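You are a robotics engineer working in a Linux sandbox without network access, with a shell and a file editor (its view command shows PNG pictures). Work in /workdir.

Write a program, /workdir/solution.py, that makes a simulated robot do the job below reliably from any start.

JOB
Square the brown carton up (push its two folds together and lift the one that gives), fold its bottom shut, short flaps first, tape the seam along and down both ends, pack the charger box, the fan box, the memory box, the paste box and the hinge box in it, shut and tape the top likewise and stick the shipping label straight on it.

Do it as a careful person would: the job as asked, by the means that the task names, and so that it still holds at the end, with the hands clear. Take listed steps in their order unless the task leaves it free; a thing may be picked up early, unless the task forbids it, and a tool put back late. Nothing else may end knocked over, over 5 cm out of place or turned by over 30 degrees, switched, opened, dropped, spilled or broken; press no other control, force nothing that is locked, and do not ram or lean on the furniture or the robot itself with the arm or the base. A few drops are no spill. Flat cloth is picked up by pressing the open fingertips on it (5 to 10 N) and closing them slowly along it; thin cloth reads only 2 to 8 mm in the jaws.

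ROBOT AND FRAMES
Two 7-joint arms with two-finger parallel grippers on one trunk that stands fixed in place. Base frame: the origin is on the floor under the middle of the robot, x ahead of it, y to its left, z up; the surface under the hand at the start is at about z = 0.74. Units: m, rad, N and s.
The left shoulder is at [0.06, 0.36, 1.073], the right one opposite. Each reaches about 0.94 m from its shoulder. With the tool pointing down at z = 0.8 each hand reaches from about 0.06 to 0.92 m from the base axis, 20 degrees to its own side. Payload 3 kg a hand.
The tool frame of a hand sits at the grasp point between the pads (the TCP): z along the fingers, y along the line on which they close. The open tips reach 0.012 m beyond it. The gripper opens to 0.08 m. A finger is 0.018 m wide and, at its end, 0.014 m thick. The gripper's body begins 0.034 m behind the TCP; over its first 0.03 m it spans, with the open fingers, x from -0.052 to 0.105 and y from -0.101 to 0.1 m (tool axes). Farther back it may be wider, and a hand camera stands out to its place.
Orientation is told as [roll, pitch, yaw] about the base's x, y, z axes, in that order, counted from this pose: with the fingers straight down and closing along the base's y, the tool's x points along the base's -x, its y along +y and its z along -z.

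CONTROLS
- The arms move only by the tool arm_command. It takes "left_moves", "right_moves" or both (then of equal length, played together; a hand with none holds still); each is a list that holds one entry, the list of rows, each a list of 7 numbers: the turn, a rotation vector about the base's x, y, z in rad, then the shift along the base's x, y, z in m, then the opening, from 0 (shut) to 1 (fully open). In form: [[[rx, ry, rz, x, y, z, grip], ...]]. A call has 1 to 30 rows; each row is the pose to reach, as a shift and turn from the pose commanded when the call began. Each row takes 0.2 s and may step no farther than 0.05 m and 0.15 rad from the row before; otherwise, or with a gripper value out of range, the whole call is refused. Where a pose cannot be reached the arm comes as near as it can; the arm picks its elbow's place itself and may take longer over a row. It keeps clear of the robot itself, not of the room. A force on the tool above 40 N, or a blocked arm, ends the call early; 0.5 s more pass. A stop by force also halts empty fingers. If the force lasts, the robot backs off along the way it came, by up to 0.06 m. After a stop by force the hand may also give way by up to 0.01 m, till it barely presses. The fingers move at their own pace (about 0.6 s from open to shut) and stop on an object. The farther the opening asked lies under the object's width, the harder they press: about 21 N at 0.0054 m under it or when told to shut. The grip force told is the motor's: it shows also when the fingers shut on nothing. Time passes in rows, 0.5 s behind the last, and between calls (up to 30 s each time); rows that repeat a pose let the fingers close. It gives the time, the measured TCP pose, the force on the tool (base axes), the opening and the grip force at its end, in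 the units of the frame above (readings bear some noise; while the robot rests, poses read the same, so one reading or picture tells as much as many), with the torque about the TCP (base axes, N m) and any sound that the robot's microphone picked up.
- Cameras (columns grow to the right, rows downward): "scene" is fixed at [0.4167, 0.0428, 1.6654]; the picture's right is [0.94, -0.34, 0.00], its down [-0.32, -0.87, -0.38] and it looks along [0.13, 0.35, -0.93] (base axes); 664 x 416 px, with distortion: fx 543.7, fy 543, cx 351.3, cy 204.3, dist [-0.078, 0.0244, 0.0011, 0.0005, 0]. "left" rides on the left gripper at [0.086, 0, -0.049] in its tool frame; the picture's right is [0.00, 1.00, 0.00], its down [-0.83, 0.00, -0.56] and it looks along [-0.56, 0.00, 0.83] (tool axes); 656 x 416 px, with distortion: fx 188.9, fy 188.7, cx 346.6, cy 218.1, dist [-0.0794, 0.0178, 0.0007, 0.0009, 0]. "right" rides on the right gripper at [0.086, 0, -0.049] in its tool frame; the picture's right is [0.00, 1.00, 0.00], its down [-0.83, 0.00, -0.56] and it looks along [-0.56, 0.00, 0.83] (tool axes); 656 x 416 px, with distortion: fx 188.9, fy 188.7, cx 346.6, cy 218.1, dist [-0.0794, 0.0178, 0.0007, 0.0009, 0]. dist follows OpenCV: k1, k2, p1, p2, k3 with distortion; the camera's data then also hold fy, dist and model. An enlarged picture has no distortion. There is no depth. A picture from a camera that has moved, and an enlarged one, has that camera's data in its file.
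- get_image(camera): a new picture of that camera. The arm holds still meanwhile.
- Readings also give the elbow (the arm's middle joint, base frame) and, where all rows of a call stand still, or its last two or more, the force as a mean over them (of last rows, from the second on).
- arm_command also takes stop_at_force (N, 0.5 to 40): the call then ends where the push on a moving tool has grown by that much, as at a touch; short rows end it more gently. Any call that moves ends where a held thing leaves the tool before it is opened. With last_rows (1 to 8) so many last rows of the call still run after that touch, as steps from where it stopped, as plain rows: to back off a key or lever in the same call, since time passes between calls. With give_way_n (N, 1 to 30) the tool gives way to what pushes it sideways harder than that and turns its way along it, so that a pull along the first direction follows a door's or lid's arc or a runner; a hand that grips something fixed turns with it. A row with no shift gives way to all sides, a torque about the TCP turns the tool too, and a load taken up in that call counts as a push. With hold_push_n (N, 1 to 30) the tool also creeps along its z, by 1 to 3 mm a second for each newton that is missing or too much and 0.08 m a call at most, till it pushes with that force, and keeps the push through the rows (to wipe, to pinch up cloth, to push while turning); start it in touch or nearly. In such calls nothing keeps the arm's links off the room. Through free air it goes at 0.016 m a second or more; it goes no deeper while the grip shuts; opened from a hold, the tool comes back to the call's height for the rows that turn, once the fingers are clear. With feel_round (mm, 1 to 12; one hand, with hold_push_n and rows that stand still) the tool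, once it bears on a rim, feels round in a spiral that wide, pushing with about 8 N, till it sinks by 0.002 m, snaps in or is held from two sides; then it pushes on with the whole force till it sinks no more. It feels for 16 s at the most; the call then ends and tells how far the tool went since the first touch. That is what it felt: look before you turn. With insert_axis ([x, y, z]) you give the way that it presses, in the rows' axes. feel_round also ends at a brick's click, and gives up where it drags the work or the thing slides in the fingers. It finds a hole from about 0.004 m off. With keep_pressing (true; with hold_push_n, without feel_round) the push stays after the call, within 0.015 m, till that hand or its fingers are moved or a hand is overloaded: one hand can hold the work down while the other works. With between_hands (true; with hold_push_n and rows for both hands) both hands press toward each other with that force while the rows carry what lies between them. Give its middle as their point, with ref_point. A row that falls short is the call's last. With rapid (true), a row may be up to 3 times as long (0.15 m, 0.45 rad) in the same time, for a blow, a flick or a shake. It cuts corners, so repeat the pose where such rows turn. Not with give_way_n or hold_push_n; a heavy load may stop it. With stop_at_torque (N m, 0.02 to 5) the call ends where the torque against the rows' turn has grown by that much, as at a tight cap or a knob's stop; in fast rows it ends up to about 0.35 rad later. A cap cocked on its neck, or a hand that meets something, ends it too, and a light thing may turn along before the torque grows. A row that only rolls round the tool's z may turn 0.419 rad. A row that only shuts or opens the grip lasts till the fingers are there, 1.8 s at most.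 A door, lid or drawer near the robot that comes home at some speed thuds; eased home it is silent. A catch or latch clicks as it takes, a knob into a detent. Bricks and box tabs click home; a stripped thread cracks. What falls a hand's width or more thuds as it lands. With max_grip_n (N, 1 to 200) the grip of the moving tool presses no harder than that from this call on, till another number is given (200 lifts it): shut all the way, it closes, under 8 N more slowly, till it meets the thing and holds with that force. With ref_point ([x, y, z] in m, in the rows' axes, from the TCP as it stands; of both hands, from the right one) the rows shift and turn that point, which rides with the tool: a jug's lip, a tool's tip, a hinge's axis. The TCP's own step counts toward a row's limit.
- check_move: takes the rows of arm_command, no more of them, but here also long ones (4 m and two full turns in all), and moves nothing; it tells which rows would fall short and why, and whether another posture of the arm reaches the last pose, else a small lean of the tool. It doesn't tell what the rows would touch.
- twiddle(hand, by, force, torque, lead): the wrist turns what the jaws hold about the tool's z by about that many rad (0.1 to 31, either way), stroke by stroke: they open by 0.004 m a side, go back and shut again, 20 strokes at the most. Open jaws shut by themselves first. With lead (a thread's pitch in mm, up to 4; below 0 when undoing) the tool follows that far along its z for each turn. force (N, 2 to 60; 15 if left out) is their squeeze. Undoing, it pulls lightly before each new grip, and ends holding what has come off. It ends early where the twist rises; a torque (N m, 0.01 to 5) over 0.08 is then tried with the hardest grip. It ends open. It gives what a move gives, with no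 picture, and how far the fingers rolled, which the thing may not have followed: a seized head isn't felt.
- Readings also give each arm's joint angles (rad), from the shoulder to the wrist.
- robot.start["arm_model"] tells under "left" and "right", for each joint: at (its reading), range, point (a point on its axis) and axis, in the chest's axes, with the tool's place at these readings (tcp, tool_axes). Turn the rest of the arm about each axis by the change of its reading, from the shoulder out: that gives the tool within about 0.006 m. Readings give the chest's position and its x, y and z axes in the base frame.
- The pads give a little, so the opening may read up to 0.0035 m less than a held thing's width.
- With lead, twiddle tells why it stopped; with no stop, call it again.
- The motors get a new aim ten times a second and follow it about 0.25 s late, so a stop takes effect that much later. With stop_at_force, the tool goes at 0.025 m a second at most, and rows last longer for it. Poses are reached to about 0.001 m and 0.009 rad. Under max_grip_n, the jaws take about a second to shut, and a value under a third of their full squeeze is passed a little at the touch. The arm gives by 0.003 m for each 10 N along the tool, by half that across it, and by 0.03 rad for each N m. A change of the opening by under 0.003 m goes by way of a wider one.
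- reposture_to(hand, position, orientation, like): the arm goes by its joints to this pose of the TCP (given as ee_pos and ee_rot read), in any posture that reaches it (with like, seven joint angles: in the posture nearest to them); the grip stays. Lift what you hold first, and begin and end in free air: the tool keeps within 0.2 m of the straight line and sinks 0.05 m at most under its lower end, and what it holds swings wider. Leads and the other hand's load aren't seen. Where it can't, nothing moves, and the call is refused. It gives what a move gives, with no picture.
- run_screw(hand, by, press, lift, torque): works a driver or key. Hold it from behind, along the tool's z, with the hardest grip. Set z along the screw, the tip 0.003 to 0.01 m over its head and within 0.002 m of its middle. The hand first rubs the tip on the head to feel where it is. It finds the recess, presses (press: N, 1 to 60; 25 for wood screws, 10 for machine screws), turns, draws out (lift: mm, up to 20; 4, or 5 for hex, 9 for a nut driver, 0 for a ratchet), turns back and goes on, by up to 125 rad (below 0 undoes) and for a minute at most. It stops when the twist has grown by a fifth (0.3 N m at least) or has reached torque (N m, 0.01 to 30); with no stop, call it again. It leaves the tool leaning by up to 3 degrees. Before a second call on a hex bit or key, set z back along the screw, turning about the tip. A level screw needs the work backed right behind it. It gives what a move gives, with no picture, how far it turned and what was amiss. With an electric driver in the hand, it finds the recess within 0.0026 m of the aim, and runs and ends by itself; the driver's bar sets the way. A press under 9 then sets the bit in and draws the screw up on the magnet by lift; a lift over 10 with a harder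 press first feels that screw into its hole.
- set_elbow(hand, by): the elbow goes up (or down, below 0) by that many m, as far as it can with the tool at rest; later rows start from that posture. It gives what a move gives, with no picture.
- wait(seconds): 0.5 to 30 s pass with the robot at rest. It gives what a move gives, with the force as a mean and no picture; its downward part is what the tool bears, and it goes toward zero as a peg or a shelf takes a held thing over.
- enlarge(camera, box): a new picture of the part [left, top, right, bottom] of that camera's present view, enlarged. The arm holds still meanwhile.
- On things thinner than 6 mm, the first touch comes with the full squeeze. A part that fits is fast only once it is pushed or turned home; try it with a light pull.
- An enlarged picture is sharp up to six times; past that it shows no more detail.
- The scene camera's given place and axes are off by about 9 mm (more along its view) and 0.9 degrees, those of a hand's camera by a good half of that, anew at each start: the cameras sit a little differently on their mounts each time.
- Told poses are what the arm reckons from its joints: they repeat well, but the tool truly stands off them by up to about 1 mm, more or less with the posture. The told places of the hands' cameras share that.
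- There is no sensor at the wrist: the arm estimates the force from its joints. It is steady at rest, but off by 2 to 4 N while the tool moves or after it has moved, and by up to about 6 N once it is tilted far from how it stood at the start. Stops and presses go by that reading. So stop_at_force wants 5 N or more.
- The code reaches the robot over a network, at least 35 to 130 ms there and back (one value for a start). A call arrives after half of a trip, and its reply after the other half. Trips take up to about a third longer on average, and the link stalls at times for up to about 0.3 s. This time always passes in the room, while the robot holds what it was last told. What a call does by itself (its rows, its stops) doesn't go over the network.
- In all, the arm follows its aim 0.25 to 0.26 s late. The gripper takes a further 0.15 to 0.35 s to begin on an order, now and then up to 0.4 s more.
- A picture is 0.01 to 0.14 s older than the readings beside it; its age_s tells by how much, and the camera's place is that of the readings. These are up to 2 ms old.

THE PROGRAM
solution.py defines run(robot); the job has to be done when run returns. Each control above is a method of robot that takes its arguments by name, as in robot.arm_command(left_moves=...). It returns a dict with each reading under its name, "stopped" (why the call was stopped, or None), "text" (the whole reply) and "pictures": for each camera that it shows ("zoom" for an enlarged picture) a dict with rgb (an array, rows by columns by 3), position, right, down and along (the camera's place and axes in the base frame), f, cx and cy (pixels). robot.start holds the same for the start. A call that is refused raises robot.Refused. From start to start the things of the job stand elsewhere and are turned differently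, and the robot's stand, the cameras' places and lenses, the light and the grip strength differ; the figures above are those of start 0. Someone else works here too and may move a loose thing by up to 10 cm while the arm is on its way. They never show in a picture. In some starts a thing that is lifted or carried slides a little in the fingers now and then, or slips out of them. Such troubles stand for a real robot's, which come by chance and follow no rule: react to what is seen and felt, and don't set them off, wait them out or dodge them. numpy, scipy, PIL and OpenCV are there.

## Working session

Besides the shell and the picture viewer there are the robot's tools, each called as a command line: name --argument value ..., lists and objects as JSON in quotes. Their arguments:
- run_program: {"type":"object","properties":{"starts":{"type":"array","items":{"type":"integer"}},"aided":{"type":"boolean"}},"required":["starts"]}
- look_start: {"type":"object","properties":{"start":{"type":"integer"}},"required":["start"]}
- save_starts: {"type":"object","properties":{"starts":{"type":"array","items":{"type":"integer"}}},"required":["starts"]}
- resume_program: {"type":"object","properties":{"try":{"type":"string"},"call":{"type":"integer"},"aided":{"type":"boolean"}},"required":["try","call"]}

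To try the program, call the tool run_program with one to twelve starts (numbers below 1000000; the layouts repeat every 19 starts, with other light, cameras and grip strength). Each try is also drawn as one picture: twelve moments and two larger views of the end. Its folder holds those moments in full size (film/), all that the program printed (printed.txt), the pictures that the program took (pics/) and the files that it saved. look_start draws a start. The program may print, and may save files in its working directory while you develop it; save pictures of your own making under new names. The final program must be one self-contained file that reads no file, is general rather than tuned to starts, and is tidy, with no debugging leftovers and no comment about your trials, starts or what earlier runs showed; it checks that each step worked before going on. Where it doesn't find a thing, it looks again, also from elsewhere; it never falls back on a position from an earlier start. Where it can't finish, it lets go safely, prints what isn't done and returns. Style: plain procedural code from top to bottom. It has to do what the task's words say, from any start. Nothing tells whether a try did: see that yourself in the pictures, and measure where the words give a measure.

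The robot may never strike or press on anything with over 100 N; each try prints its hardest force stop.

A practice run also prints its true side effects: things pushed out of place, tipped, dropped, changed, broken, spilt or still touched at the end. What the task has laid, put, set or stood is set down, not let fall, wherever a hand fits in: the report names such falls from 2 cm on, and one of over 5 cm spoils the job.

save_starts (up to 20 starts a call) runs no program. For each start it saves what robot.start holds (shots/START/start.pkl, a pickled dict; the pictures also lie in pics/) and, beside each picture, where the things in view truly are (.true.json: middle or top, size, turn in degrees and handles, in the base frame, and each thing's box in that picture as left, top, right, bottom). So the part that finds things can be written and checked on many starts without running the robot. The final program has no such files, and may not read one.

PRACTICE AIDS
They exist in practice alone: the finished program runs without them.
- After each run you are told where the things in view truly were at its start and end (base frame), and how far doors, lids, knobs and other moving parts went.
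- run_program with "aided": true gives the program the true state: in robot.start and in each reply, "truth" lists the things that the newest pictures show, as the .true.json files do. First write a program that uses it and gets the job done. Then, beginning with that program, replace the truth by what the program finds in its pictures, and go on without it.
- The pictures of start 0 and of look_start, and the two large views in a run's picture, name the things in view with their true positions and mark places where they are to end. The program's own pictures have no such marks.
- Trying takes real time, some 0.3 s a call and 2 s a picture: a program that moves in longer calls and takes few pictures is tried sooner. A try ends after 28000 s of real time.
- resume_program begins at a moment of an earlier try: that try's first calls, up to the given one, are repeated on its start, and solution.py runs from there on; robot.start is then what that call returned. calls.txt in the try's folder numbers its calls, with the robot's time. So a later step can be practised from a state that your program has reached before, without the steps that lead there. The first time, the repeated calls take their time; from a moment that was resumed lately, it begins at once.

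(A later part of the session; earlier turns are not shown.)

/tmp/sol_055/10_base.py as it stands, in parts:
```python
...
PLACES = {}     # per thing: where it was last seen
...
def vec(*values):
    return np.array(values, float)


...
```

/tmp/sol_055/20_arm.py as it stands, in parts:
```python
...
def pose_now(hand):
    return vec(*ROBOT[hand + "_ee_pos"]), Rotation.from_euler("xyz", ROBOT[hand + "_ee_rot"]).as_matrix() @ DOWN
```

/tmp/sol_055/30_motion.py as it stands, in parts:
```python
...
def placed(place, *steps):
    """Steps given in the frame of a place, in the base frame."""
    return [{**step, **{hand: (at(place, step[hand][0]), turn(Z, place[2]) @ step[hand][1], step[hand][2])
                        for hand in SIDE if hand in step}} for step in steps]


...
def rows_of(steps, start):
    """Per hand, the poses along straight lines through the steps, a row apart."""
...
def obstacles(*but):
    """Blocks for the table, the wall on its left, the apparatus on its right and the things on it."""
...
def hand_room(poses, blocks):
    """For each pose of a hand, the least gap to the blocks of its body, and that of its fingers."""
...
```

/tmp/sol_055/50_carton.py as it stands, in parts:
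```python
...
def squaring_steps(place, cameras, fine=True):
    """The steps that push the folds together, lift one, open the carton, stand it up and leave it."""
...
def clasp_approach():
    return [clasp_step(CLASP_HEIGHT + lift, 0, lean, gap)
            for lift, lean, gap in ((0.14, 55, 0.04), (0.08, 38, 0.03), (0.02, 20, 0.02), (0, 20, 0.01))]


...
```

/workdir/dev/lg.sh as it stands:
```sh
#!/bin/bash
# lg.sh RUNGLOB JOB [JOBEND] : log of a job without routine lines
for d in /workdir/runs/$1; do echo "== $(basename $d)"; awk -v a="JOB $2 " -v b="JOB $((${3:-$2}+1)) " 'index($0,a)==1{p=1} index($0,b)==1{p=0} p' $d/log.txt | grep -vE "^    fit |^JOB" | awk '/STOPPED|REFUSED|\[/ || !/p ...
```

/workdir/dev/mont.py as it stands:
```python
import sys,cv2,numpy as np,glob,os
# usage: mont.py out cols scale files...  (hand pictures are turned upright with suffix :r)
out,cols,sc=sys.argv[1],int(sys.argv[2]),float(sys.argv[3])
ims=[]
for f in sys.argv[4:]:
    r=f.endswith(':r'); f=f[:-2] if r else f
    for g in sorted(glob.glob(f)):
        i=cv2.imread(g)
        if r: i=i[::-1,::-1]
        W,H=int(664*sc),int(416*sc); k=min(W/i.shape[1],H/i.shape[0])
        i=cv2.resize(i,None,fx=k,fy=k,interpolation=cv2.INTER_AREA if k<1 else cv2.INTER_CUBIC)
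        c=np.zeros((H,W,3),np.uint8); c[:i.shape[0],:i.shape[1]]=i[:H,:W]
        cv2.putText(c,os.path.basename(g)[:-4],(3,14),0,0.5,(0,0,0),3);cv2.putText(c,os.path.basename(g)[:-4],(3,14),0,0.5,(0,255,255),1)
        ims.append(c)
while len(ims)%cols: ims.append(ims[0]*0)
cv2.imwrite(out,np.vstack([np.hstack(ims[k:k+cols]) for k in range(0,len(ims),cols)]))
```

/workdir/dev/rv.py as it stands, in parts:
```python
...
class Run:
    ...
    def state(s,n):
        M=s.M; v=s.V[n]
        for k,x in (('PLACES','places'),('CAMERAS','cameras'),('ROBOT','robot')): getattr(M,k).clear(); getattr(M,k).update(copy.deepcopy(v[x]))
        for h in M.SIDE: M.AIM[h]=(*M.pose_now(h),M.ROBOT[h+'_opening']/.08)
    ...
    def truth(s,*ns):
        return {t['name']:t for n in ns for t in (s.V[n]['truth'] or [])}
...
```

View /workdir/runs/056_start43/film.png

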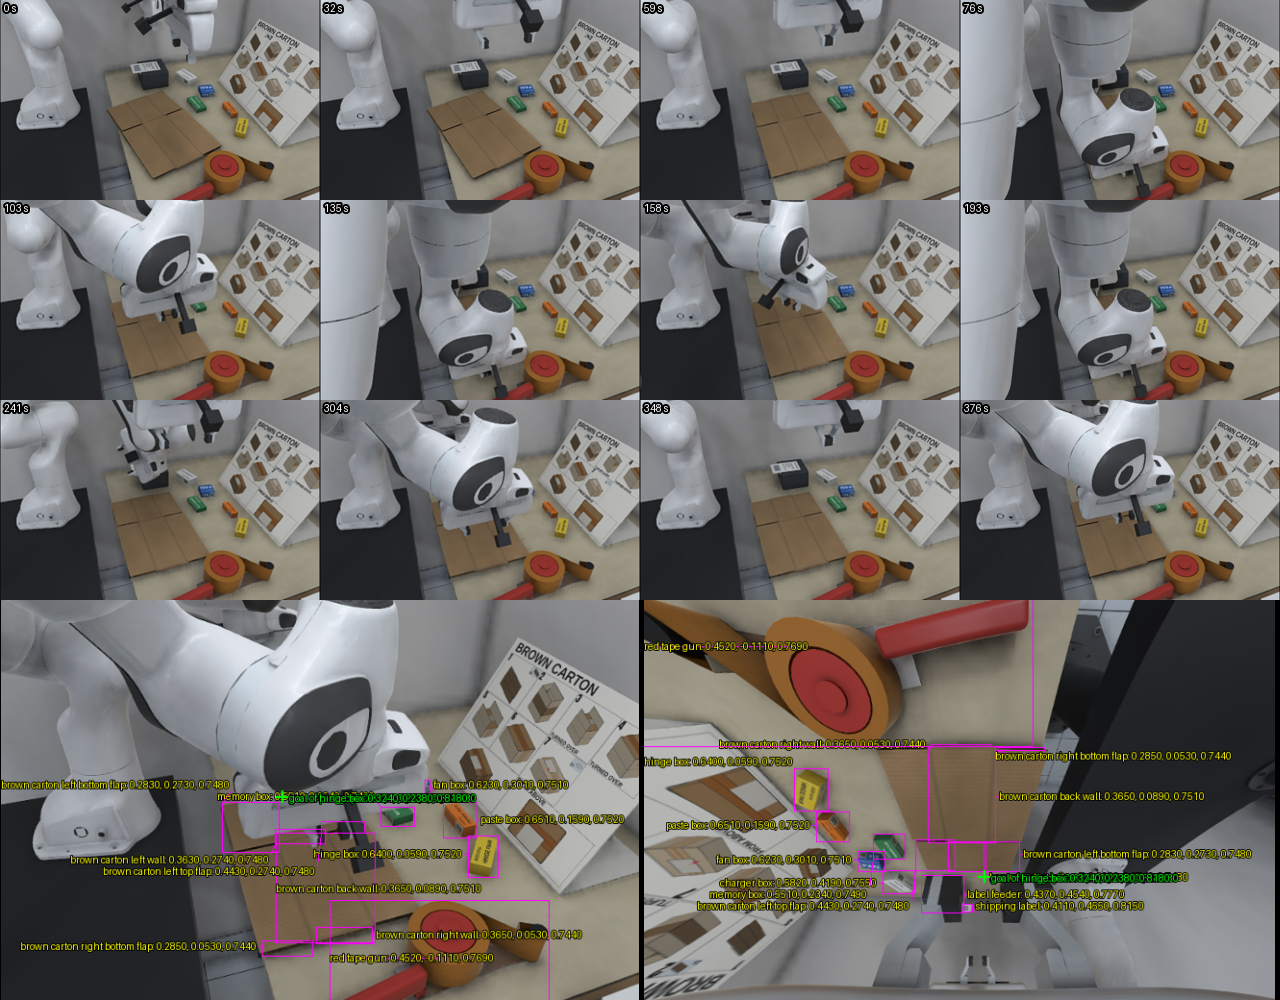

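```bash
cd /workdir && sed -n 36,44p runs/056_start43/calls.txt | cut -c1-600; grep -n -A3 -B3 "^#39 " runs/056_start43/log.txt | cut -c1-400; cat dev/rv.py | head -60; W=200 N=14 dev/lg.sh '047_start5' 1
```

```text
36 70.3 s reposture_to
37 72.1 s reposture_to
38 73.7 s arm_command
39 76.2 s arm_command
40 76.3 s get_image
41 76.4 s get_image
42 76.5 s get_image
43 78.0 s wait
44 79.4 s arm_command
51-#36 t70 rp prepare:14<stand_up:3<square_up:3 l q(2.2,1.0,-2.1,3.0,1.1,1.2,-2.4) dq0.02
52-#37 t72 rp prepare:14<stand_up:3<square_up:3 r q(0.8,-0.1,0.1,2.7,0.3,0.5,-1.0) dq0.02
53-#38 t74 mv prepare:16<stand_up:3<square_up:3 |l e(0,0,0) F(1,0,-0) o4.3 |r e(-0,-0,-0) F(0,1,1) o4.3
54:#39 t76 mv stand_up:4 |l e(-0,11,5) F(0,-1,1) o4.3 |r e(2,-25,-51) F(1,-1,2) o4.3 STOPPED stopped in row 10 (left hand): the force on the tool passed its limit at 40 N (the readings are from after the stop); the commanded pose is now the measured one
55-TROUBLE follow<follow<stand_up stopped in row 10 (left hand): the force on the tool passed its limit at 40 N (the readings are from after the stop); the commanded pose is now the me
56-#43 t78 wait let_go:2 |l e(-0,-0,0) F(2,0,0) o4.3 |r e(-0,0,0) F(0,-1,0) o4.3
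57-#44 t79 mv let_go:8 |l e(0,0,0) F(2,-0,-0) o20.4
"""offline replay of a run's views"""
import os; os.environ['OMP_NUM_THREADS']='1'; os.environ['OPENBLAS_NUM_THREADS']='1'
import sys,glob,pickle,copy,types,numpy as np,cv2
np.set_printoptions(precision=3,suppress=True,linewidth=220)
def load():
    src=''.join(open(f).read() for f in sorted(glob.glob('/workdir/dev/sol/*.py'))); M=types.ModuleType('sol'); open('/tmp/sol.py','w').write(src); exec(compile(src,'/tmp/sol.py','exec'),M.__dict__); cv2.setNumThreads(1); return M
class Run:
    def __init__(s,pat,M=None):
        s.d=glob.glob('/workdir/runs/'+pat)[0]; s.D=pickle.load(open(s.d+'/dev.pkl','rb')); s.M=M or load(); s.V={v['n']:v for v in s.D['views']}
        files=sorted(f for f in glob.glob(s.d+'/pics/*.png') if not os.path.basename(f).startswith('000'))[-len(s.V):]
        for v,f in zip(s.D['views'],files): v['file']=f; assert v['camera'] in f or 'zoom' in f,(f,v['camera'])
        for h in s.M.SIDE: s.M.model_arm(h,s.D['start'])
    def state(s,n):
        M=s.M; v=s.V[n]
        for k,x in (('PLACES','places'),('CAMERAS','cameras'),('ROBOT','robot')): getattr(M,k).clear(); getattr(M,k).update(copy.deepcopy(v[x]))
        for h in M.SIDE: M.AIM[h]=(*M.pose_now(h),M.ROBOT[h+'_opening']/.08)
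    def view(s,n):
        M=s.M; v=s.V[n]; s.state(n); p=dict(v['pic'],rgb=cv2.imread(v['file'])[:,:,::-1],n=n)
        M.ROBOT['link']=types.SimpleNamespace(get_image=lambda camera:{'pictures':{camera:p}}); return M.take_view(v['camera'])
    def truth(s,*ns):
        return {t['name']:t for n in ns for t in (s.V[n]['truth'] or [])}
    def carton(s,ns,near):
        """true place of the standing carton (x,y,yaw,skew) from wall centres/inside"""
        T=s.truth(*ns); M=s.M; t=T.get('brown carton inside'); w=[T[k] for k in T if k.endswith(' wall') and 'carton' in k]
        if not t or not w: return None
        lw=w[0]['now'] if 'back' not in w[0]['name'] else 180-w[0]['now']; yaw=near+M.wrap(t['yaw']-near,180); up=t['top'][2]>.87
        skew=(90-lw)*(1 if up else -1); front=M.turn(M.Z,t['yaw'])@M.vec(0,-1,0); sgn=np.sign(front@M.turn(M.Z,yaw)[:,1])
        return M.vec(*M.moved(M.vec(*t['top'][:2],yaw),(-sgn*.075*M.sin(skew),sgn*.075*(1-M.cos(skew)),0)),skew)
def draw(M,v,things,k=2,like=None,crop=None):
    im=np.clip(v['rgb'],0,255).astype(np.uint8)[:,:,::-1]
    if like: im=np.dstack([(127+120*M.likeness(v,like)).astype(np.uint8)]*3)
    im=cv2.resize(im,None,fx=k,fy=k,interpolation=cv2.INTER_CUBIC); im[cv2.resize(v['free'],None,fx=k,fy=k)<.5,1]//=2; pts=[]
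    for i,(n,p) in enumerate(things):
        for part in (M.shape(n,p) if isinstance(n,str) else p):
            h=cv2.convexHull(M.project(v,part).astype(np.float32),returnPoints=False)[:,0]; P=np.vstack([np.linspace(part[a],part[b],6) for a,b in zip(h,np.roll(h,-1))]); q=(M.project(v,P)+.5)*k-.5; pts.append(q)
            cv2.polylines(im,[np.round(q*16).astype(np.int32)],True,((255,255,0),(0,0,255),(0,255,0))[i%3],1,cv2.LINE_AA,4)
    if crop:
        c=(np.vstack(pts).min(0)+np.vstack(pts).max(0))/2; im=cv2.getRectSubPix(im,crop,tuple(np.round(c)+.5))
    return im
== 047_start5
    plan_squaring ['(0.3750,0.1559,0.0)', {1: -1, -1: 1}] 
#22 t41 rp draw_flat:9<square_up:3 r q(0.7,0.1,0.1,2.5,0.3,0.5,0.4) dq0.11
#23 t44 rp draw_flat:9<square_up:3 l q(0.1,-0.2,0.1,2.7,0.5,0.8,-0.0) dq0.03
    locate True flat (0.3840,0.1562,12.7) ERR(2,-4) -0.3  
#27 t50 mv draw_flat:16 |l e(0,1,0) F(1,1,-1) o0.0 |r F(1,2,-1) o0.0
    locate True flat (0.3741,0.1565,0.9) ERR(0,-3) -0.1  
#33 t62 rp stand_up:3<square_up:3 l q(-0.5,-0.7,0.6,3.0,0.7,0.8,1.0) dq0.03
#34 t64 rp stand_up:3<square_up:3 r q(0.8,-0.2,0.0,2.7,0.3,0.5,-1.0) dq0.08
#36 t72 mv stand_up:4 |l e(0,4,0) F(0,13,-2) o4.6 |r e(0,-4,0) F(1,-9,1) o4.7
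#37 t79 mv stand_up:8 |l e(-1,0,0) F(0,2,-3) o4.6 |r F(0,-3,0) o4.7
#38 t85 mv stand_up:8 |l F(0,1,-4) o4.4 |r F(0,0,0) o4.6
#39 t89 mv stand_up:8 |l e(4,7,0) F(4,17,-3) o3.8 |r e(0,-6,-1) F(-4,-18,3) o4.1
#40 t100 wait stand_up:9 |l e(3,7,0) F(5,17,-4) o3.8 |r e(0,-6,-1) F(-3,-16,1) o4.0
#41 t106 mv stand_up:10 |l F(-1,-1,-3) o4.6 |r e(0,0,1) F(0,2,2) o4.7
```

```bash
cd /workdir && sed -n '1655,1782p' solution.py | cut -c1-220
```

```text
_OPT = {'first': 0, 'last': 99, 'snap': 1, 'png': 0, 'peek': [''], 'rows': 30, 'size': 0.55}
_STATE = ''


# ================================================================ DEV TAIL
import sys as _sys, pickle as _pk, time as _time, copy as _copy, base64 as _b64, traceback as _tb
_LOG = open('log.txt', 'w'); _D = {'n': 0, 'job': -1, 'states': {}, 'views': [], 'truth': {}, 'finds': []}
_LOW = ('call', 'follow', 'travel', 'set_grip', '<listcomp>', '<lambda>', '<dictcomp>', 'run', '_w', '_m', '_where', '<genexpr>', '_job', 'succeeds')
def _log(*a): print(*a, file=_LOG, flush=True)
def _f(v, k=1, d=0): return '(' + ','.join('%.*f' % (d, x * k) for x in v) + ')'
def _pl(p): return '(%.4f,%.4f' % tuple(p[:2]) + ''.join(',%.1f' % x for x in p[2:] if abs(x) > .1 or x == 0 or x == p[2]) + ')'
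def _where():
    f = _sys._getframe(); st = []
    while f:
        if f.f_globals is globals() and f.f_code.co_name not in _LOW: st.append('%s:%d' % (f.f_code.co_name, f.f_lineno - f.f_code.co_firstlineno))
        f = f.f_back
    return st
class _Stop(BaseException): pass
class _Proxy:
    def __init__(s, robot): s._r = robot; s.Refused = robot.Refused; s.start = robot.start
    def __getattr__(s, name):
        def _m(**kw):
            st = _where(); w = '<'.join(st[:3 if st and st[0].startswith(('prepare', 'take_view')) else 1])
            try: r = getattr(s._r, name)(**kw)
            except s.Refused as e:
                _log('  REFUSED', name, kw.get('hand', ''), w, str(e)[:300]); raise
            _D['n'] += 1
            for t in r.get('truth') or []: _D['truth'][t['name']] = dict(t, n=_D['n'])
            if name in ('get_image', 'enlarge'):
                p = next(iter(r['pictures'].values()))
                _D['views'].append({'n': _D['n'], 'camera': kw['camera'], 'where': w, 'truth': r.get('truth'), 'places': _copy.deepcopy(PLACES), 'cameras': _copy.deepcopy(CAMERAS),
                    'png': cv2.imencode('.png', np.asarray(p['rgb'], np.uint8))[1].tobytes() if _OPT.get('png') else None,
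                    'pic': {k: v for k, v in p.items() if k != 'rgb'}, 'robot': {k: v for k, v in ROBOT.items() if k not in ('link', 'pictures', 'truth', 'text')}})
                p['n'] = _D['n']
                return r
            o = '#%d t%.0f %s %s' % (_D['n'], r['time_s'], {'arm_command': 'mv', 'reposture_to': 'rp'}.get(name, name), w)
            for h in SIDE:
                if h + '_moves' in kw or name == 'wait':
                    e = np.array(r[h + '_ee_pos']) - AIM[h][0] - (kw[h + '_moves'][0][-1][3:6] if name != 'wait' else 0)
                    o += ' |%s e%s F%s o%.1f' % (h[0], _f(e, 1000), _f(r[h + '_force']), r[h + '_opening'] * 1000)
            if 'hand' in kw: o += ' %s q%s' % (kw['hand'][0], _f(r[kw['hand'] + '_joint angles'], 1, 1)) + ' dq%.2f' % np.abs(np.array(r[kw['hand'] + '_joint angles']) - kw.get('like', 0)).max()
            if r['stopped']: o += ' STOPPED ' + str(r['stopped'])[:200]
            for k in r:
                if not any(x in k for x in ('_ee_', '_force', 'torque', 'opening', 'joint', 'elbow', 'chest', 'truth', 'pictures', 'text', 'time_s', 'stopped', 'stops so', 'mean force', 'hardest press')): o += ' [%s: %s]
            if _peeking(st) and 'right_moves' in kw: o += ' T' + _f(r['right_ft_torque'], 1, 1) + ' g%.0f' % r['right_grasp_force']
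            _log(o)
            if _peeking(st) and not st[0].startswith('prepare'):
                ROBOT.update(r); _peek()
            return r
        return _m
def _peeking(st): return any(x.split(':')[0] in _OPT.get('peek', ()) for x in st[:1])
def _peek(size=None):
    c = _D['scene']; p = PLACES.get('bottom', PLACES.get('top', PLACES.get('flat'))); d = vec(p[0], p[1], .9) - c['position']; z = d @ c['along']; size = size or _OPT.get('size', .55)
    u, v, w = c['cx'] + c['f'] * (d @ c['right']) / z, c['cy'] + c['f'] * (d @ c['down']) / z, c['f'] * size / z / 2
    try: ROBOT['link'].enlarge(camera='scene', box=[int(max(0, u - w)), int(max(0, v - .7 * w)), int(min(663, u + w)), int(min(415, v + .7 * w))])
    except ROBOT['link'].Refused: ROBOT['link'].get_image(camera='scene')
    T = {k: t for k, t in _D['truth'].items() if t['n'] == _D['n']}; o = '       peek'
    for k in ('brown carton inside', 'brown carton', 'brown carton back wall'):
        if k in T: t = T[k]; o += ' %s%s %s' % (k[13:], _f(t.get('top', t.get('centre')), 1000), t.get('yaw', '')); break
    for h in [h for h in SIDE if 'red tape gun' in T and .01 < ROBOT[h + '_opening'] < .03]:
        t = T['red tape gun']; p, R = pose_now(h); o += ' gun in tool %s h%s' % (_f((t['centre'] - p) @ R, 1000), _f((t['handles'][0] - p) @ R, 1000))
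    _log(o, _flaps())
_follow = follow
def follow(*a, **k):
    global ROWS
    ROWS = _OPT.get('rows', 30) if _peeking(_where()) else 30
    return _follow(*a, **k)
def _true(name):
    T = _D['truth']; k = {'gun': 'red tape gun', 'label': 'shipping label', 'leaflet': 'carton leaflet'}.get(name, name + ' box')
    if name in ('flat', 'bottom', 'top'):
        t = T.get('brown carton inside')
        if not t: return None
        a = t['yaw'] + 90
        if name == 'flat': return vec(t['top'][0] + .04 * cos(a) + .075 * sin(a), t['top'][1] + .04 * sin(a) - .075 * cos(a), a), t['n']
        return vec(*t['top'][:2], t['yaw']), t['n']
    if k not in T: return None
    t = T[k]; p = vec(*t['centre'][:2], t['yaw'] + 90 * (name in ('label', 'leaflet')))
    return (moved(p, -.0965 * X) if name == 'leaflet' else p), t['n']
def _cmp(name):
    t = _true(name); p = PLACES[name]
    return '%s %s' % (name, _pl(p)) + ('' if t is None else ' ERR%s %.1f%s' % (_f(p[:2] - t[0][:2], 1000), wrap(p[2] - t[0][2], 90 if name == 'fan' else 180), '' if _D['n'] - t[1] < 8 else ' (old)'))
def _flaps():
    T = _D['truth']
    return ' '.join('%s=%.0f' % (''.join(w[0] for w in k.split()[2:]), t['now']) for k, t in sorted(T.items()) if 'now' in t and 'carton' in k and _D['n'] - t['n'] < 3)
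def _hook(name, after):
    f = globals()[name]
    def _w(*a, **k):
        t = _time.process_time(); r = f(*a, **k); _log('   ', name, after(r, *a), '(cpu %.1f)' % (_time.process_time() - t)); return r
    globals()[name] = _w
def _fitted(r, views, guesses, *a):
    _D['finds'].append({'views': [v.get('n') for v in views], 'guesses': guesses, 'result': r})
    return ' '.join('%s q%.0f' % (n, 100 * v[1]) for n, v in r.items())
def _brief(r): return str([_pl(x) if isinstance(x, np.ndarray) and x.ndim == 1 and len(x) > 2 else x for x in (r if isinstance(r, tuple) else [r])])[:160]
_hook('fit', _fitted)
_hook('locate', lambda r, name, *a: '%s %s %s' % (r, _cmp(name), _flaps() if name in HINGE else ''))
_hook('survey', lambda r: '\n      '.join([''] + [_cmp(n) for n in PLACES] + ['%s mount %s %s table %s' % (h, _f(c['mount'][:3], 1000), _f(c['mount'][3:], 1, 1), _f(c['table'], 1, 2)) for h, c in CAMERAS.items()]))
_hook('shows', lambda r, views, name, *a: '%s %.2f' % (name, r))
for _n in ('best_place', 'plan_squaring', 'plan_pick', 'plan_label'): _hook(_n, lambda r, *a: _brief(r))
def _save(): _pk.dump({k: _D[k] for k in ('states', 'views', 'finds', 'start')}, open('dev.pkl', 'wb'))
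_succeeds = succeeds
def _job(title, f, *a):
    _D['job'] += 1; j = _D['job']
    if j < _OPT['first']: return True
    if j == _OPT['first'] and _STATE:
        s = _pk.loads(_b64.b64decode(_STATE)); _D['n'] = s['n']
        for k in ('PLACES', 'CAMERAS', 'AIM', 'ROBOT', 'LIFTED', 'TAPED'): globals()[k].update(s.get(k, {}))
        if len(PLACES.get('gun', ())) == 3: PLACES['gun'] = vec(*PLACES['gun'], 0)
        if '_patch' in globals(): _patch()
    _D['states'][j] = _copy.deepcopy({'n': _D['n'], 'PLACES': PLACES, 'CAMERAS': CAMERAS, 'AIM': AIM, 'LIFTED': LIFTED, 'TAPED': TAPED, 'ROBOT': {k: v for k, v in ROBOT.items() if k not in ('link', 'pictures', 'truth', '
    if j > _OPT['last']: raise _Stop
    _log('JOB', j, f.__name__, a, 'at call', _D['n']); ok = _succeeds(title, f, *a)
    if _OPT.get('snap'): ROBOT['link'].get_image(camera='scene'); _log('    END', j, _flaps())
    return ok
succeeds = _job
_run, _let_go = run, let_go
def let_go():
    _log('TROUBLE', '<'.join(f.name for f in _tb.extract_tb(_sys.exc_info()[2])[:1:-1]), str(_sys.exc_info()[1])[:150]); ROBOT['link'].get_image(camera='scene'); [ROBOT['link'].get_image(camera=h) for h in SIDE]; _let_go
def run(robot):
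    p = _Proxy(robot)
    _D['now'] = robot.start
    if _STATE: p.start = _pk.loads(_b64.b64decode(_STATE))['start']
    _D['start'] = {k: v for k, v in p.start.items() if k not in ('pictures', 'truth', 'text')}
    _D['scene'] = _D['start']['scene'] = p.start.get('scene') or {k: np.array(v) for k, v in p.start['pictures']['scene'].items() if k != 'rgb'}
    try: _run(p); _log('RETURNED job', _D['job'])
    except _Stop: _log('STOPPED AS ASKED')
    except Exception: _log('CRASH', _tb.format_exc()[-1200:])
    finally: _save()
```

```bash
cd /workdir && grep -A14 "survey" runs/056_start43/log.txt | grep -E "feeder|gun|table|label" | cut -c1-200; cat > /tmp/a.py <<'E'
import sys; sys.path.insert(0,'/workdir/dev')
from rv import *
r=Run('056_start43'); M=r.M; r.state(40)
print({k:v for k,v in M.PLACES.items()})
for place,cams in ((M.vec(0.3655,0.1624,1.8),{1:1,-1:1}),(M.vec(0.3741,0.1565,0.9),{1:-1,-1:1})):
    sq,sw,lv=M.squaring_steps(place,cams)
    for h in M.SIDE:
        path=[s[h] for s in sq[:7]]
        for nm in ('feeder','label','gun'):
            bl=M.obstacles(*[k for k in M.PLACES if k!=nm])
            print(place,h,nm,M.hand_room(path,bl)[0]*1000)
print(M.pose_now('left'))
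print([ (v['n'],v['file']) for v in r.D['views'] if 39<v['n']<43])
E
python3 /tmp/a.py
```

```text
    fit label q84 memory q100 paste q91 charger q96 fan q92 hinge q91 (cpu 5.4)
    fit gun q90 (cpu 0.4)
      table (0.6050,0.1997,0.0)
      gun (0.4521,-0.1093,10.3,0.0) ERR(0,2) 0.3
      label (0.4105,0.4540,-2.1) ERR(-0,-1) -0.1
      feeder (0.4105,0.4540,-2.1)
      left mount (3,-3,-5) (-0.4,0.1,-0.6) table (-0.00,0.08,4.79)
      right mount (-1,-0,4) (0.0,0.1,-0.5) table (0.04,0.11,4.95) (cpu 9.8)
{'table': array([0.605, 0.2  , 0.   ]), 'leaflet': array([0.714, 0.158, 0.226]), 'gun': array([ 0.452, -0.109, 10.266,  0.   ]), 'label': array([ 0.411,  0.454, -2.063,  0.075]), 'flat': array([0.365, 0.162, 1.786]), 'memory': array([ 0.55 ,  0.234, 95.592,  0.08 ,  0.042,  0.018]), 'paste': array([ 0.652,  0.16 , 91.23 ,  0.07 ,  0.026,  0.024]), 'charger': array([  0.581,   0.419, 109.041,   0.09 ,   0.048,   0.03 ]), 'fan': array([ 0.622,  0.301, 80.16 ,  0.055,  0.055,  0.022]), 'hinge': array([ 0.64 ,  0.061, 50.121,  0.075,  0.034,  0.024]), 'feeder': array([ 0.411,  0.454, -2.063,  0.075])}
[0.365 0.162 1.8  ] left feeder [143.687  54.782  -7.588  -7.973   4.      4.      4.   ]
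[0.365 0.162 1.8  ] left label [134.855  47.292   4.933   2.756   2.001   2.001   2.001]
[0.365 0.162 1.8  ] left gun [418.705 390.359 381.034 380.908 369.174 369.174 369.174]
[0.365 0.162 1.8  ] right feeder [424.34  398.778 391.677 391.675 379.78  379.667 379.512]
[0.365 0.162 1.8  ] right label [443.946 419.578 412.857 412.868 400.896 400.769 400.612]
[0.365 0.162 1.8  ] right gun [164.343  74.404  -0.218  -5.096  -3.539  -0.997   1.572]
[0.374 0.157 0.9  ] left feeder [138.996  56.389  -1.482  -1.769  10.215  10.215  10.215]
[0.374 0.157 0.9  ] left label [133.842  44.926  -2.867  -3.447   6.991   6.991   6.991]
[0.374 0.157 0.9  ] left gun [373.537 337.367 322.669 322.25  310.6   310.6   310.6  ]
[0.374 0.157 0.9  ] right feeder [428.967 403.688 396.671 396.669 384.73  384.616 384.461]
[0.374 0.157 0.9  ] right label [448.929 424.837 418.197 418.208 406.225 406.098 405.94 ]
[0.374 0.157 0.9  ] right gun [164.275  74.275  -0.725  -5.725  -4.323  -1.707   0.906]
(array([0.333, 0.364, 0.76 ]), array([[-0.027,  1.   ,  0.011],
       [ 0.99 ,  0.028, -0.135],
       [-0.136,  0.007, -0.991]]))
[(40, '/workdir/runs/056_start43/pics/049_scene.png'), (41, '/workdir/runs/056_start43/pics/050_left.png'), (42, '/workdir/runs/056_start43/pics/051_right.png')]
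```

```bash
cd /workdir && W=190 N=200 dev/lg.sh '056_start38' 4 | grep -v let_go | awk 'NR<14 || NR>36' | head -42; python3 - <<'E'
import sys; sys.path.insert(0,'/workdir/dev')
from rv import *
r=Run('056_start38')
print([(v['n'],v['file'][-14:]) for v in r.D['views'] if 'let_go' in v['where']])
E
```

```text
== 056_start38
    best_place ['(0.4350,0.2003,0.0)'] 
    locate True bottom (0.4674,0.1284,14.7,0.7,81.3,81.8,80.0,79.1) ERR(0,-2) 0.7 bbf=90 btf=1 bw=90 fbf=90 lbf=90 lw=90 rbf=90 rw=90 
#125 t345 rp turn_over:15<open_for_packing:9 r q(0.8,0.1,-0.3,2.2,0.9,0.8,-1.9) dq0.00
#126 t347 rp turn_over:15<open_for_packing:9 l q(-0.1,-0.5,0.2,2.8,1.0,0.8,-1.9) dq0.02
#128 t350 mv turn_over:16 |l e(-4,19,11) F(-2,-2,0) o79.8 |r e(7,-20,11) F(2,2,1) o79.8 STOPPED stopped in row 9 (right hand): the force on the tool passed its limit at 40 N 
TROUBLE follow<follow<turn_over stopped in row 9 (right hand): the force on the tool passed its limit at 40 N (the readings are from after the stop); the commanded pose is now the me
    best_place ['(0.4350,0.2003,0.0)'] 
    locate True bottom (0.4674,0.1286,14.5,0.5,81.3,82.1,79.6,78.7) ERR(0,-1) 0.5 bbf=90 btf=1 bw=90 fbf=90 lbf=90 lw=90 rbf=90 rw=90 
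#142 t370 rp turn_over:15<open_for_packing:9 r q(0.8,0.1,-0.2,2.2,0.9,0.8,-1.9) dq0.02
#143 t372 rp turn_over:15<open_for_packing:9 l q(-0.1,-0.5,0.2,2.8,1.0,0.8,-1.9) dq0.01
#145 t375 mv turn_over:16 |l e(-4,19,9) F(-4,-1,2) o79.8 |r e(6,-19,11) F(0,1,1) o79.8 STOPPED stopped in row 9 (right hand): the force on the tool passed its limit at 40 N 
TROUBLE follow<follow<turn_over stopped in row 9 (right hand): the force on the tool passed its limit at 40 N (the readings are from after the stop); the commanded pose is now the me
#208 t482 wait push_flaps:5 |l e(0,0,1) F(0,-2,4) o39.9 |r e(1,1,2) F(1,2,5) o39.9
#209 t483 mv push_flaps:7 |l F(-2,-1,2) o39.9 |r e(0,-1,0) F(1,0,0) o39.9
    best_place ['(0.4350,0.2003,90.0)'] 
    locate True top (0.4359,0.1949,0.2,-0.4,0.4,0.2,-43.7,-42.1) ERR(1,-2) 0.2 btf=-42 bw=90 fbf=90 ftf=-43 ltf=0 rtf=-0 rw=90 
#215 t492 rp move_carton:15<open_for_packing:15 l q(0.0,0.2,0.3,1.9,0.1,1.4,-1.3) dq0.01
#216 t494 rp move_carton:15<open_for_packing:15 r q(0.7,-0.1,-0.1,2.2,0.3,1.1,-0.4) dq0.04
#217 t496 rp move_carton:15<open_for_packing:15 r q(0.8,-0.1,-0.2,2.3,0.3,1.0,-0.1) dq0.05
#218 t497 rp move_carton:15<open_for_packing:15 r q(0.9,-0.0,-0.1,2.2,0.0,0.9,-0.0) dq0.19
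#219 t499 rp move_carton:15<open_for_packing:15 r q(1.4,0.2,-0.2,2.0,-0.5,0.8,-0.1) dq0.02
#221 t503 mv move_carton:16 |l F(-4,0,2) o3.2 |r e(2,0,1) F(5,0,3) o3.2
#222 t510 mv move_carton:18 |l F(-1,2,2) o40.3 |r F(1,1,1) o40.3
#223 t513 mv move_carton:18 |l e(1,0,0) F(-1,-1,1) o56.0 |r e(1,-1,0) F(0,2,1) o56.0
    locate True top (0.4347,0.1995,90.1,0.4,-8.4,-12.7,-42.8,-41.4) ERR(1,-1) 0.1 btf=-41 ftf=-43 ltf=-9 lw=90 rtf=-10 rw=90 
#229 t525 rp push_flaps:3<spread_flaps:2 l q(-0.1,-0.4,0.1,2.7,0.6,0.9,-0.5) dq0.01
#230 t528 rp push_flaps:3<spread_flaps:2 r q(0.7,0.1,0.1,2.3,0.6,0.5,-2.8) dq0.06
#232 t532 mv push_flaps:4 |l e(1,0,1) F(-2,1,5) o40.3 |r e(0,0,2) F(1,0,5) o40.3
#233 t534 wait push_flaps:5 |l e(1,0,1) F(-1,2,5) o39.9 |r e(0,0,2) F(1,-1,5) o39.9
#234 t536 mv push_flaps:7 |l F(-2,-2,-1) o39.9 |r F(2,0,0) o39.9
    END 4 btf=-41 ftf=-43 lbf=90 ltf=-47 lw=90 rbf=90 rtf=-48 rw=90
[(129, '/153_scene.png'), (130, 's/154_left.png'), (131, '/155_right.png'), (146, '/171_scene.png'), (147, 's/172_left.png'), (148, '/173_right.png'), (163, '/189_scene.png'), (164, 's/190_left.png'), (165, '/191_right.png'), (180, '/207_scene.png'), (181, 's/208_left.png'), (182, '/209_right.png')]
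```

```bash
cd /workdir && python3 dev/mont.py /tmp/m.png 2 1 runs/056_start38/pics/153_scene.png runs/056_start38/pics/155_right.png; W=190 N=200 dev/lg.sh '056_start38' 2 3 | grep -E "locate|best_place"; W=190 N=200 dev/lg.sh '056_start38' 4 | grep -E "locate|turn_over:16"; cat > /tmp/a.py <<'E'
import sys; sys.path.insert(0,'/workdir/dev')
from rv import *
r=Run('056_start38'); M=r.M; r.state(129)
print(M.PLACES['gun'],M.PLACES['bottom'],M.PLACES['table'])
st=M.placed(M.PLACES['bottom'],*M.clasp_approach())
rows=M.rows_of(st,st[0])
print(M.hand_room(rows['right'],M.obstacles('bottom','table'))[0]*1000)
print(r.truth(129,130,131).get('red tape gun'), r.truth(180,181,182).get('red tape gun'))
E
python3 /tmp/a.py
```

```text
    best_place ['(0.4650,0.1303,12.0)'] 
    locate True bottom (0.4212,0.1694,41.3,-9.7,1.5,1.4,1.9,1.5) ERR(11,8) 1.3 bbf=0 btf=0 bw=79 fbf=0 lbf=0 lw=101 rbf=-0 rw=101 
    locate True bottom (0.4656,0.1297,13.7,-7.7,1.9,0.4,1.0,1.3) ERR(13,3) 1.7 bbf=-0 btf=0 bw=81 fbf=-0 lbf=0 lw=99 rbf=-0 rw=99 
    locate True bottom (0.4674,0.1302,13.5,-0.6,90.1,88.4,0.3) ERR(2,-1) 0.5 bbf=-0 btf=1 bw=89 fbf=-0 lbf=89 lw=91 rbf=90 rw=91 
    locate True bottom (0.4675,0.1277,14.5,0.5,81.8,81.7,55.6,54.5) ERR(1,-1) 0.5 bbf=53 btf=1 bw=90 fbf=53 lbf=89 lw=90 rbf=90 rw=90 
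    locate True gun (0.5525,-0.0600,10.4,0.0) ERR(1,1) 0.4 (old)  
    locate True bottom (0.4674,0.1284,14.7,0.8,81.7,81.9,80.6,80.2) ERR(0,-2) 0.7 bbf=90 btf=1 bw=90 fbf=90 lbf=90 lw=90 rbf=90 rw=90 
    locate True bottom (0.4674,0.1284,14.7,0.7,81.3,81.8,80.0,79.1) ERR(0,-2) 0.7 bbf=90 btf=1 bw=90 fbf=90 lbf=90 lw=90 rbf=90 rw=90 
#128 t350 mv turn_over:16 |l e(-4,19,11) F(-2,-2,0) o79.8 |r e(7,-20,11) F(2,2,1) o79.8 STOPPED stopped in row 9 (right hand): the force on the tool passed its limit at 40 N 
    locate True bottom (0.4674,0.1286,14.5,0.5,81.3,82.1,79.6,78.7) ERR(0,-1) 0.5 bbf=90 btf=1 bw=90 fbf=90 lbf=90 lw=90 rbf=90 rw=90 
#145 t375 mv turn_over:16 |l e(-4,19,9) F(-4,-1,2) o79.8 |r e(6,-19,11) F(0,1,1) o79.8 STOPPED stopped in row 9 (right hand): the force on the tool passed its limit at 40 N 
    locate True bottom (0.4674,0.1285,14.7,0.5,81.3,81.7,79.7,78.6) ERR(0,-2) 0.7 bbf=90 btf=1 bw=90 fbf=90 lbf=90 lw=90 rbf=90 rw=90 
#162 t400 mv turn_over:16 |l e(-4,19,9) F(-1,-2,1) o79.8 |r e(6,-18,9) F(2,2,1) o79.8 STOPPED stopped in row 9 (right hand): the force on the tool passed its limit at 40 N 
    locate True bottom (0.4674,0.1284,14.6,0.6,81.1,82.1,79.9,78.7) ERR(0,-2) 0.6 bbf=90 btf=1 bw=90 fbf=90 lbf=90 lw=90 rbf=90 rw=90 
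#179 t425 mv turn_over:16 |l e(-4,18,9) F(0,-2,1) o79.8 |r e(6,-20,10) F(1,1,1) o79.8 STOPPED stopped in row 9 (right hand): the force on the tool passed its limit at 40 N 
    locate True bottom (0.4674,0.1283,14.6,0.6,81.1,81.9,79.8,79.1) ERR(0,-2) 0.6 bbf=90 btf=1 bw=90 fbf=90 lbf=90 lw=90 rbf=90 rw=90 
#196 t451 mv turn_over:16 |l e(-1,3,0) F(-5,6,1) o79.8 |r e(2,-4,0) F(3,-6,2) o80.1
    locate True top (0.4369,0.1995,-0.0,-0.4,0.5,0.5,1.3,-0.8) ERR(1,-2) -0.0 btf=1 bw=90 fbf=90 ftf=1 ltf=0 rtf=-0 rw=90 
    locate True top (0.4359,0.1949,0.2,-0.4,0.4,0.2,-43.7,-42.1) ERR(1,-2) 0.2 btf=-42 bw=90 fbf=90 ftf=-43 ltf=0 rtf=-0 rw=90 
    locate True top (0.4347,0.1995,90.1,0.4,-8.4,-12.7,-42.8,-41.4) ERR(1,-1) 0.1 btf=-41 ftf=-43 ltf=-9 lw=90 rtf=-10 rw=90 
[ 0.553 -0.06  10.049  0.   ] [ 0.467  0.128 14.724  0.723 81.333 81.761 80.016 79.098] [0.7  0.23 0.  ]
[176.668 145.479 114.529  84.001  53.401  24.539   2.441  -1.578]
{'name': 'red tape gun', 'centre': [0.552, -0.061, 0.769], 'size': [0.307, 0.125, 0.058], 'yaw': 10.0, 'tilt': 0, 'foot_top_z': [0.74, 0.798], 'handles': [[0.463, -0.095, 0.769]]} {'name': 'red tape gun', 'centre': [0.552, -0.065, 0.769], 'size': [0.307, 0.125, 0.058], 'yaw': 12.0, 'tilt': 0, 'foot_top_z': [0.74, 0.798], 'handles': [[0.464, -0.101, 0.769]]}
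```

View /tmp/m.png

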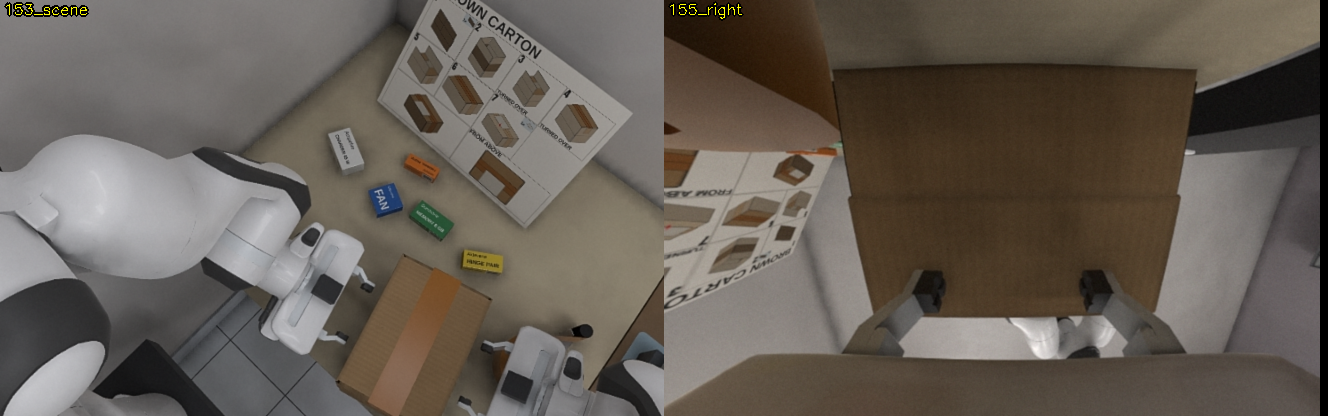

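```bash
cd /workdir && cat dev/sol/60_pack.py; W=170 N=400 dev/lg.sh '056_start40' 7 | grep -vE "let_go|plan_pick" | head -12
```

```text
# ---------------------------------------------------------------- packing

# Per box: its place along the carton, the height of what it lies on, and the hand's roll.
# Two go to the ends first; the others make a pile in the middle, which leaves the short flaps room.
PACKING = {"memory": (0.045, 0.007, 24), "paste": (-0.036, 0.006, -24), "charger": (0.008, 0.0055, 7),
           "fan": (0.005, 0.0335, 0), "hinge": (0.006, 0.0555, 0)}
ROOMY, CRAMPED = 3, 20      # costs of a hand's way to a box: the most that is good, and the most that is possible


def askew(place, yaw):
    """How far a hand that is turned from a box's length by yaw is off square with the box."""
    return wrap(yaw, 180 if place[3] > place[4] else 90)


def box_path(place, grip, *heights):
    """Poses at heights over the grip on a box; a grip is the hand's yaw from the box's length, its tilt and its play."""
    yaw, tilt, play = grip
    opening = ((place[4] + 0.018 * abs(sin(askew(place, yaw)))) / cos(askew(place, yaw)) + play) / 0.08
    tool = turn(Z, place[2] + yaw) @ turn(Y, tilt) @ DOWN
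    return [(at(place, (0, 0, place[5] + 0.002 + height)), tool, opening) for height in heights]


def packing_tilt(name, tilt):
    """The tilt of the hand in the carton; on top of the pile it may stay nearer to the tilt that it gripped with."""
    return 20 if PACKING[name][1] < 0.02 else np.clip(tilt, 5, 22)


def roomiest(name, paths, costs):
    """The best of some paths to a box, once room and reach are added to their costs: its cost, hand and number."""
    blocks, best = obstacles(name), (CRAMPED, "", 0)
    rooms = np.array([hand_room(path, blocks) for path in paths]).min(2)
    costs = costs + 16 * lack(rooms, (0.02, 0.008)).sum(1)
    for few in np.array_split(np.argsort(costs), len(paths) // 16 + 1):
        if costs[few[0]] + 1 < best[0]:
            for hand in SIDE:
                reach = postures(hand, [paths[i][:-1:3] + paths[i][-1:] for i in few], blocks)[0].min(1)
                best = min(best, *[(costs[i] + cost / 2, hand, i) for i, cost in zip(few, reach)])
    return best


def plan_pick(name, place):
    """The best way to pick a box up from a place: its cost, the hand and the grip."""
    grips = [grip for grip in itertools.product(range(0, 360, 15), (-16, -4, 8, 20, 32), (0.012, 0.022))
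             if abs(askew(place, grip[0])) <= 30 and box_path(place, grip, 0)[0][2] <= 1
             and abs(grip[1] - packing_tilt(name, grip[1])) < 26]
    cost, hand, best = roomiest(name, [box_path(place, grip, *np.linspace(0.22, 0, 12)) for grip in grips], [
        0.02 * abs(askew(place, yaw)) + 0.02 * abs(tilt - 8) + 30 * (0.022 - play) for yaw, tilt, play in grips])
    return cost, hand, grips[best]


def free_place(name):
    """A place near by to which a box can slide and where it is easy to pick up: its cost and the place."""
    place, blocks, options = PLACES[name], obstacles(name), []
    outline = [(x * place[3], y * place[4], 0.012) for x, y in itertools.product(np.linspace(-0.5, 0.5, 7), repeat=2)]
    for far, bearing in itertools.product((0.03, 0.06, 0.09, 0.13), range(0, 360, 30)):
        goal = place + (far * cos(bearing), far * sin(bearing), 0, 0, 0, 0)
        swept = np.vstack([at(now, outline) for now in np.linspace(place, goal, 7)[1:]])
        if np.all(np.abs(goal[:2] - PLACES["table"][:2]) < np.divide(TABLE_SIZE, 2) - 0.05):
            options.append((min(2 * lack(clearance(swept, 0, blocks), 0.004), CRAMPED) + 15 * far, tuple(goal)))
    best = (np.inf, tuple(place))
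    for cost, goal in sorted(options):
        if cost + 0.5 < best[0]:
            best = min(best, (cost + plan_pick(name, vec(*goal))[0], goal))
    return best[0], vec(*best[1])


def drag_path(place, goal, tool):
    """Poses in which shut fingertips come down on a box, draw it to the goal and leave it."""
    def above(place, height):
        return fingertip(at(place, (0, 0, place[5] + height)) - np.clip(height, 0, 0.1) * tool[:, 2] * (1.3, 1.3, 0), Z, tool, 0)

    heights = (0.22, 0.16, 0.12, 0.08, 0.04, 0.01)
    return ([above(place, height) for height in heights] + [above(now, -0.0025) for now in np.linspace(place, goal, 4)]
            + [above(goal, height) for height in heights[::-1]])


def drag_free(name, worth):
    """Draws a box that is hemmed in to where it lies free, if that costs less than it is worth; tells whether it did."""
    place, (later, goal) = PLACES[name], free_place(name)
    turns = list(itertools.product(range(0, 360, 20), (-28, -14, 0, 14, 28, 42)))
    tools = [turn(Z, yaw) @ turn(Y, tilt) @ DOWN for yaw, tilt in turns]
    cost, hand, best = roomiest(name, [drag_path(place, goal, tool) for tool in tools], [0.03 * abs(tilt) for _, tilt in turns])
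    if cost + later >= worth:
        return False
    speeds = [0.2] * 4 + [0.08] * 2 + [0.012] + [0.04] * 4 + [0.2] * 5
    steps = [{hand: pose, "speed": speed} for pose, speed in zip(drag_path(place, goal, tools[best]), speeds)]
    park(OTHER[hand])
    prepare(*steps, but=[name])
    follow(*steps[:4])
    look_closely(name, hand)
    follow(*steps[4:])
    PLACES[name] = goal
    return True


def look_closely(name, hand):
    """The place of a box as a hand near it sees it, provided that it still lies where it was."""
    place = PLACES[name]
    seen, quality = fit([take_view(hand)], {name: place})[name]
    require(quality >= SEEN and distance(place, seen) < 0.015 and abs(seen[2] - place[2]) < 10, f"the {name} box has moved")
    return (place + seen) / 2 if distance(place, seen) < 0.006 else seen


def pick(name, hand, grip):
    """Lifts a box and gives its corners in the tool's frame; one that stands on a narrow side is tipped over instead."""
    def over(place, *heights, speed=0.2):
        return [{hand: pose, "speed": speed} for pose in box_path(place, grip, *heights)]

    place = PLACES[name]
    park(OTHER[hand])
    prepare(*over(place, 0.22, 0), but=[name])
    follow(*over(place, 0.06))
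    seen = look_closely(name, hand)
    follow(*over(seen, 0.02))
    require(not follow(*over(seen, 0, speed=0.025), stop_at_force=10), f"the fingers meet something at the {name} box")
    if place[5] > BOXES[name][2] + 0.003:
        aside = max((moved(seen, side * (place[5] + 0.015) * Y) for side in (1, -1)),
                    key=lambda goal: clearance(shape(name, goal)[0], 0, obstacles(name, "table")))
        follow(*over(aside, 0, 0.12, speed=0.06))
        return None
    set_grip(0, hand)
    require(holds(hand, place[4]), f"the jaws do not close on the {name} box")
    LIFTED[name], (position, tool, _) = seen, AIM[hand]
    follow({hand: shifted(AIM[hand], 0.02 * Z), "speed": 0.06}, {hand: shifted(AIM[hand], 0.22 * Z)})
    aligned = seen + (0, 0, askew(place, grip[0]), 0, 0, 0)
    return (shape(name, aligned)[0] - position) @ tool


def packing_step(hand, along, height, tilt, roll, opening, speed=0.2):
    pose = vec(-0.00025 * tilt, along, height), turn(X, roll) @ turn(Y, tilt) @ DOWN, opening
    return placed(PLACES["top"][:3] - (0, 0, 90), {hand: pose, "speed": speed})[0]


def put_in(name, hand, grip, corners):
    """Sets a box down in the carton, by touch, and leaves it."""
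    (along, floor, roll), tilt = PACKING[name], packing_tilt(name, grip[1])
    height = floor + 0.001 - (corners @ (turn(X, roll) @ turn(Y, tilt) @ DOWN).T)[:, 2].min()
    astray = sum(BOXES[other][2] for other in LIFTED if other != name and abs(PACKING[other][0]) < 0.02)
    path = [packing_step(hand, along, now, tilt, roll, 0) for now in (0.25, height + 0.03, height - astray)]
    prepare(*path, but=[name])
    follow(path[1])
    follow(dict(path[2], speed=0.018), stop_at_force=8)
    require(holds(hand, PLACES[name][4]), f"the {name} box slipped out of the fingers")
    opening = ROBOT[hand + "_opening"] / 0.08 + 0.13
    set_grip(opening, hand)
    del PLACES[name], LIFTED[name]
    if along > 0.02:
        # Shut fingers push the first box on toward the end wall, which gives the pile more room.
        follow(packing_step(hand, along, 0.075, tilt, roll, opening), packing_step(hand, 0.009, 0.075, tilt, 12, 0, 0.04),
               packing_step(hand, 0.009, 0.05, tilt, 12, 0))
        follow(packing_step(hand, 0.009, 0.028, tilt, 12, 0, 0.02), packing_step(hand, 0.03, 0.03, tilt, 22, 0, 0.02),
               stop_at_force=8)
    follow({hand: shifted(AIM[hand], (TABLE + 0.25 - AIM[hand][0][2]) * Z)})


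def fell_inside(name, views):
    """Whether a box that slipped from the fingers lies in the carton."""
    inside = at(PLACES["top"], block((0, 0, 0.04), (*INNER, 0.08)))
    if locate(name, views):
        return clearance(at(PLACES[name], [0.04 * Z]), 0, [inside]) < 0
    return shows(views, name, [inside]) > 0.015


def pack(name):
    for attempt in range(TRIES + 1):
        if name not in PLACES:
            return
        views = move_carton("top", PLACES["packing"])
        if name in LIFTED and fell_inside(name, views):
            del PLACES[name]
            return
        if not locate(name, views):
            find(name)
        cost, hand, grip = plan_pick(name, PLACES[name])
        if cost > ROOMY * (1 + attempt) and drag_free(name, cost - 1):
            continue
        require(hand, f"no hand reaches the {name} box")
        corners = pick(name, hand, grip)
        if corners is not None:
            put_in(name, hand, grip, corners)
    require(name not in PLACES, f"the {name} box does not lie flat")
== 056_start40
    locate True top (0.4344,0.1075,89.5,-0.4,-47.5,-48.6,-43.9,-43.0) ERR(0,1) 0.5 btf=-42 ftf=-42 ltf=-48 lw=89 rtf=-48 rw=89 
    locate True charger (0.7214,0.4605,0.2) ERR(-1,1) 0.2  
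#222 t523 rp park:1<drag_free:10 r q(0.1,-0.6,0.0,2.4,0.0,1.4,-1.5) dq0.01
#224 t529 rp drag_free:11<pack:11 l q(0.0,0.4,-0.2,1.7,0.1,1.1,1.5) dq0.02
#226 t532 mv drag_free:12 |l F(0,-2,2) o0.0
#228 t539 mv drag_free:14 |l F(0,-1,-1) o0.0
    locate True top (0.4346,0.1074,89.4,-0.4,-47.7,-48.8,-44.2,-42.9) ERR(1,1) 0.4 btf=-42 ftf=-42 ltf=-48 lw=89 rtf=-48 rw=89 
    locate True charger (0.6390,0.5064,175.6) ERR(0,6) -0.4  
TROUBLE require no hand reaches the charger box
    locate True top (0.4349,0.1074,89.5,-0.3,-47.5,-48.5,-44.2,-42.7) ERR(1,1) 0.5 btf=-42 ftf=-42 ltf=-48 lw=89 rtf=-48 rw=89 
    locate True charger (0.6397,0.5062,174.8) ERR(1,6) -1.2  
```

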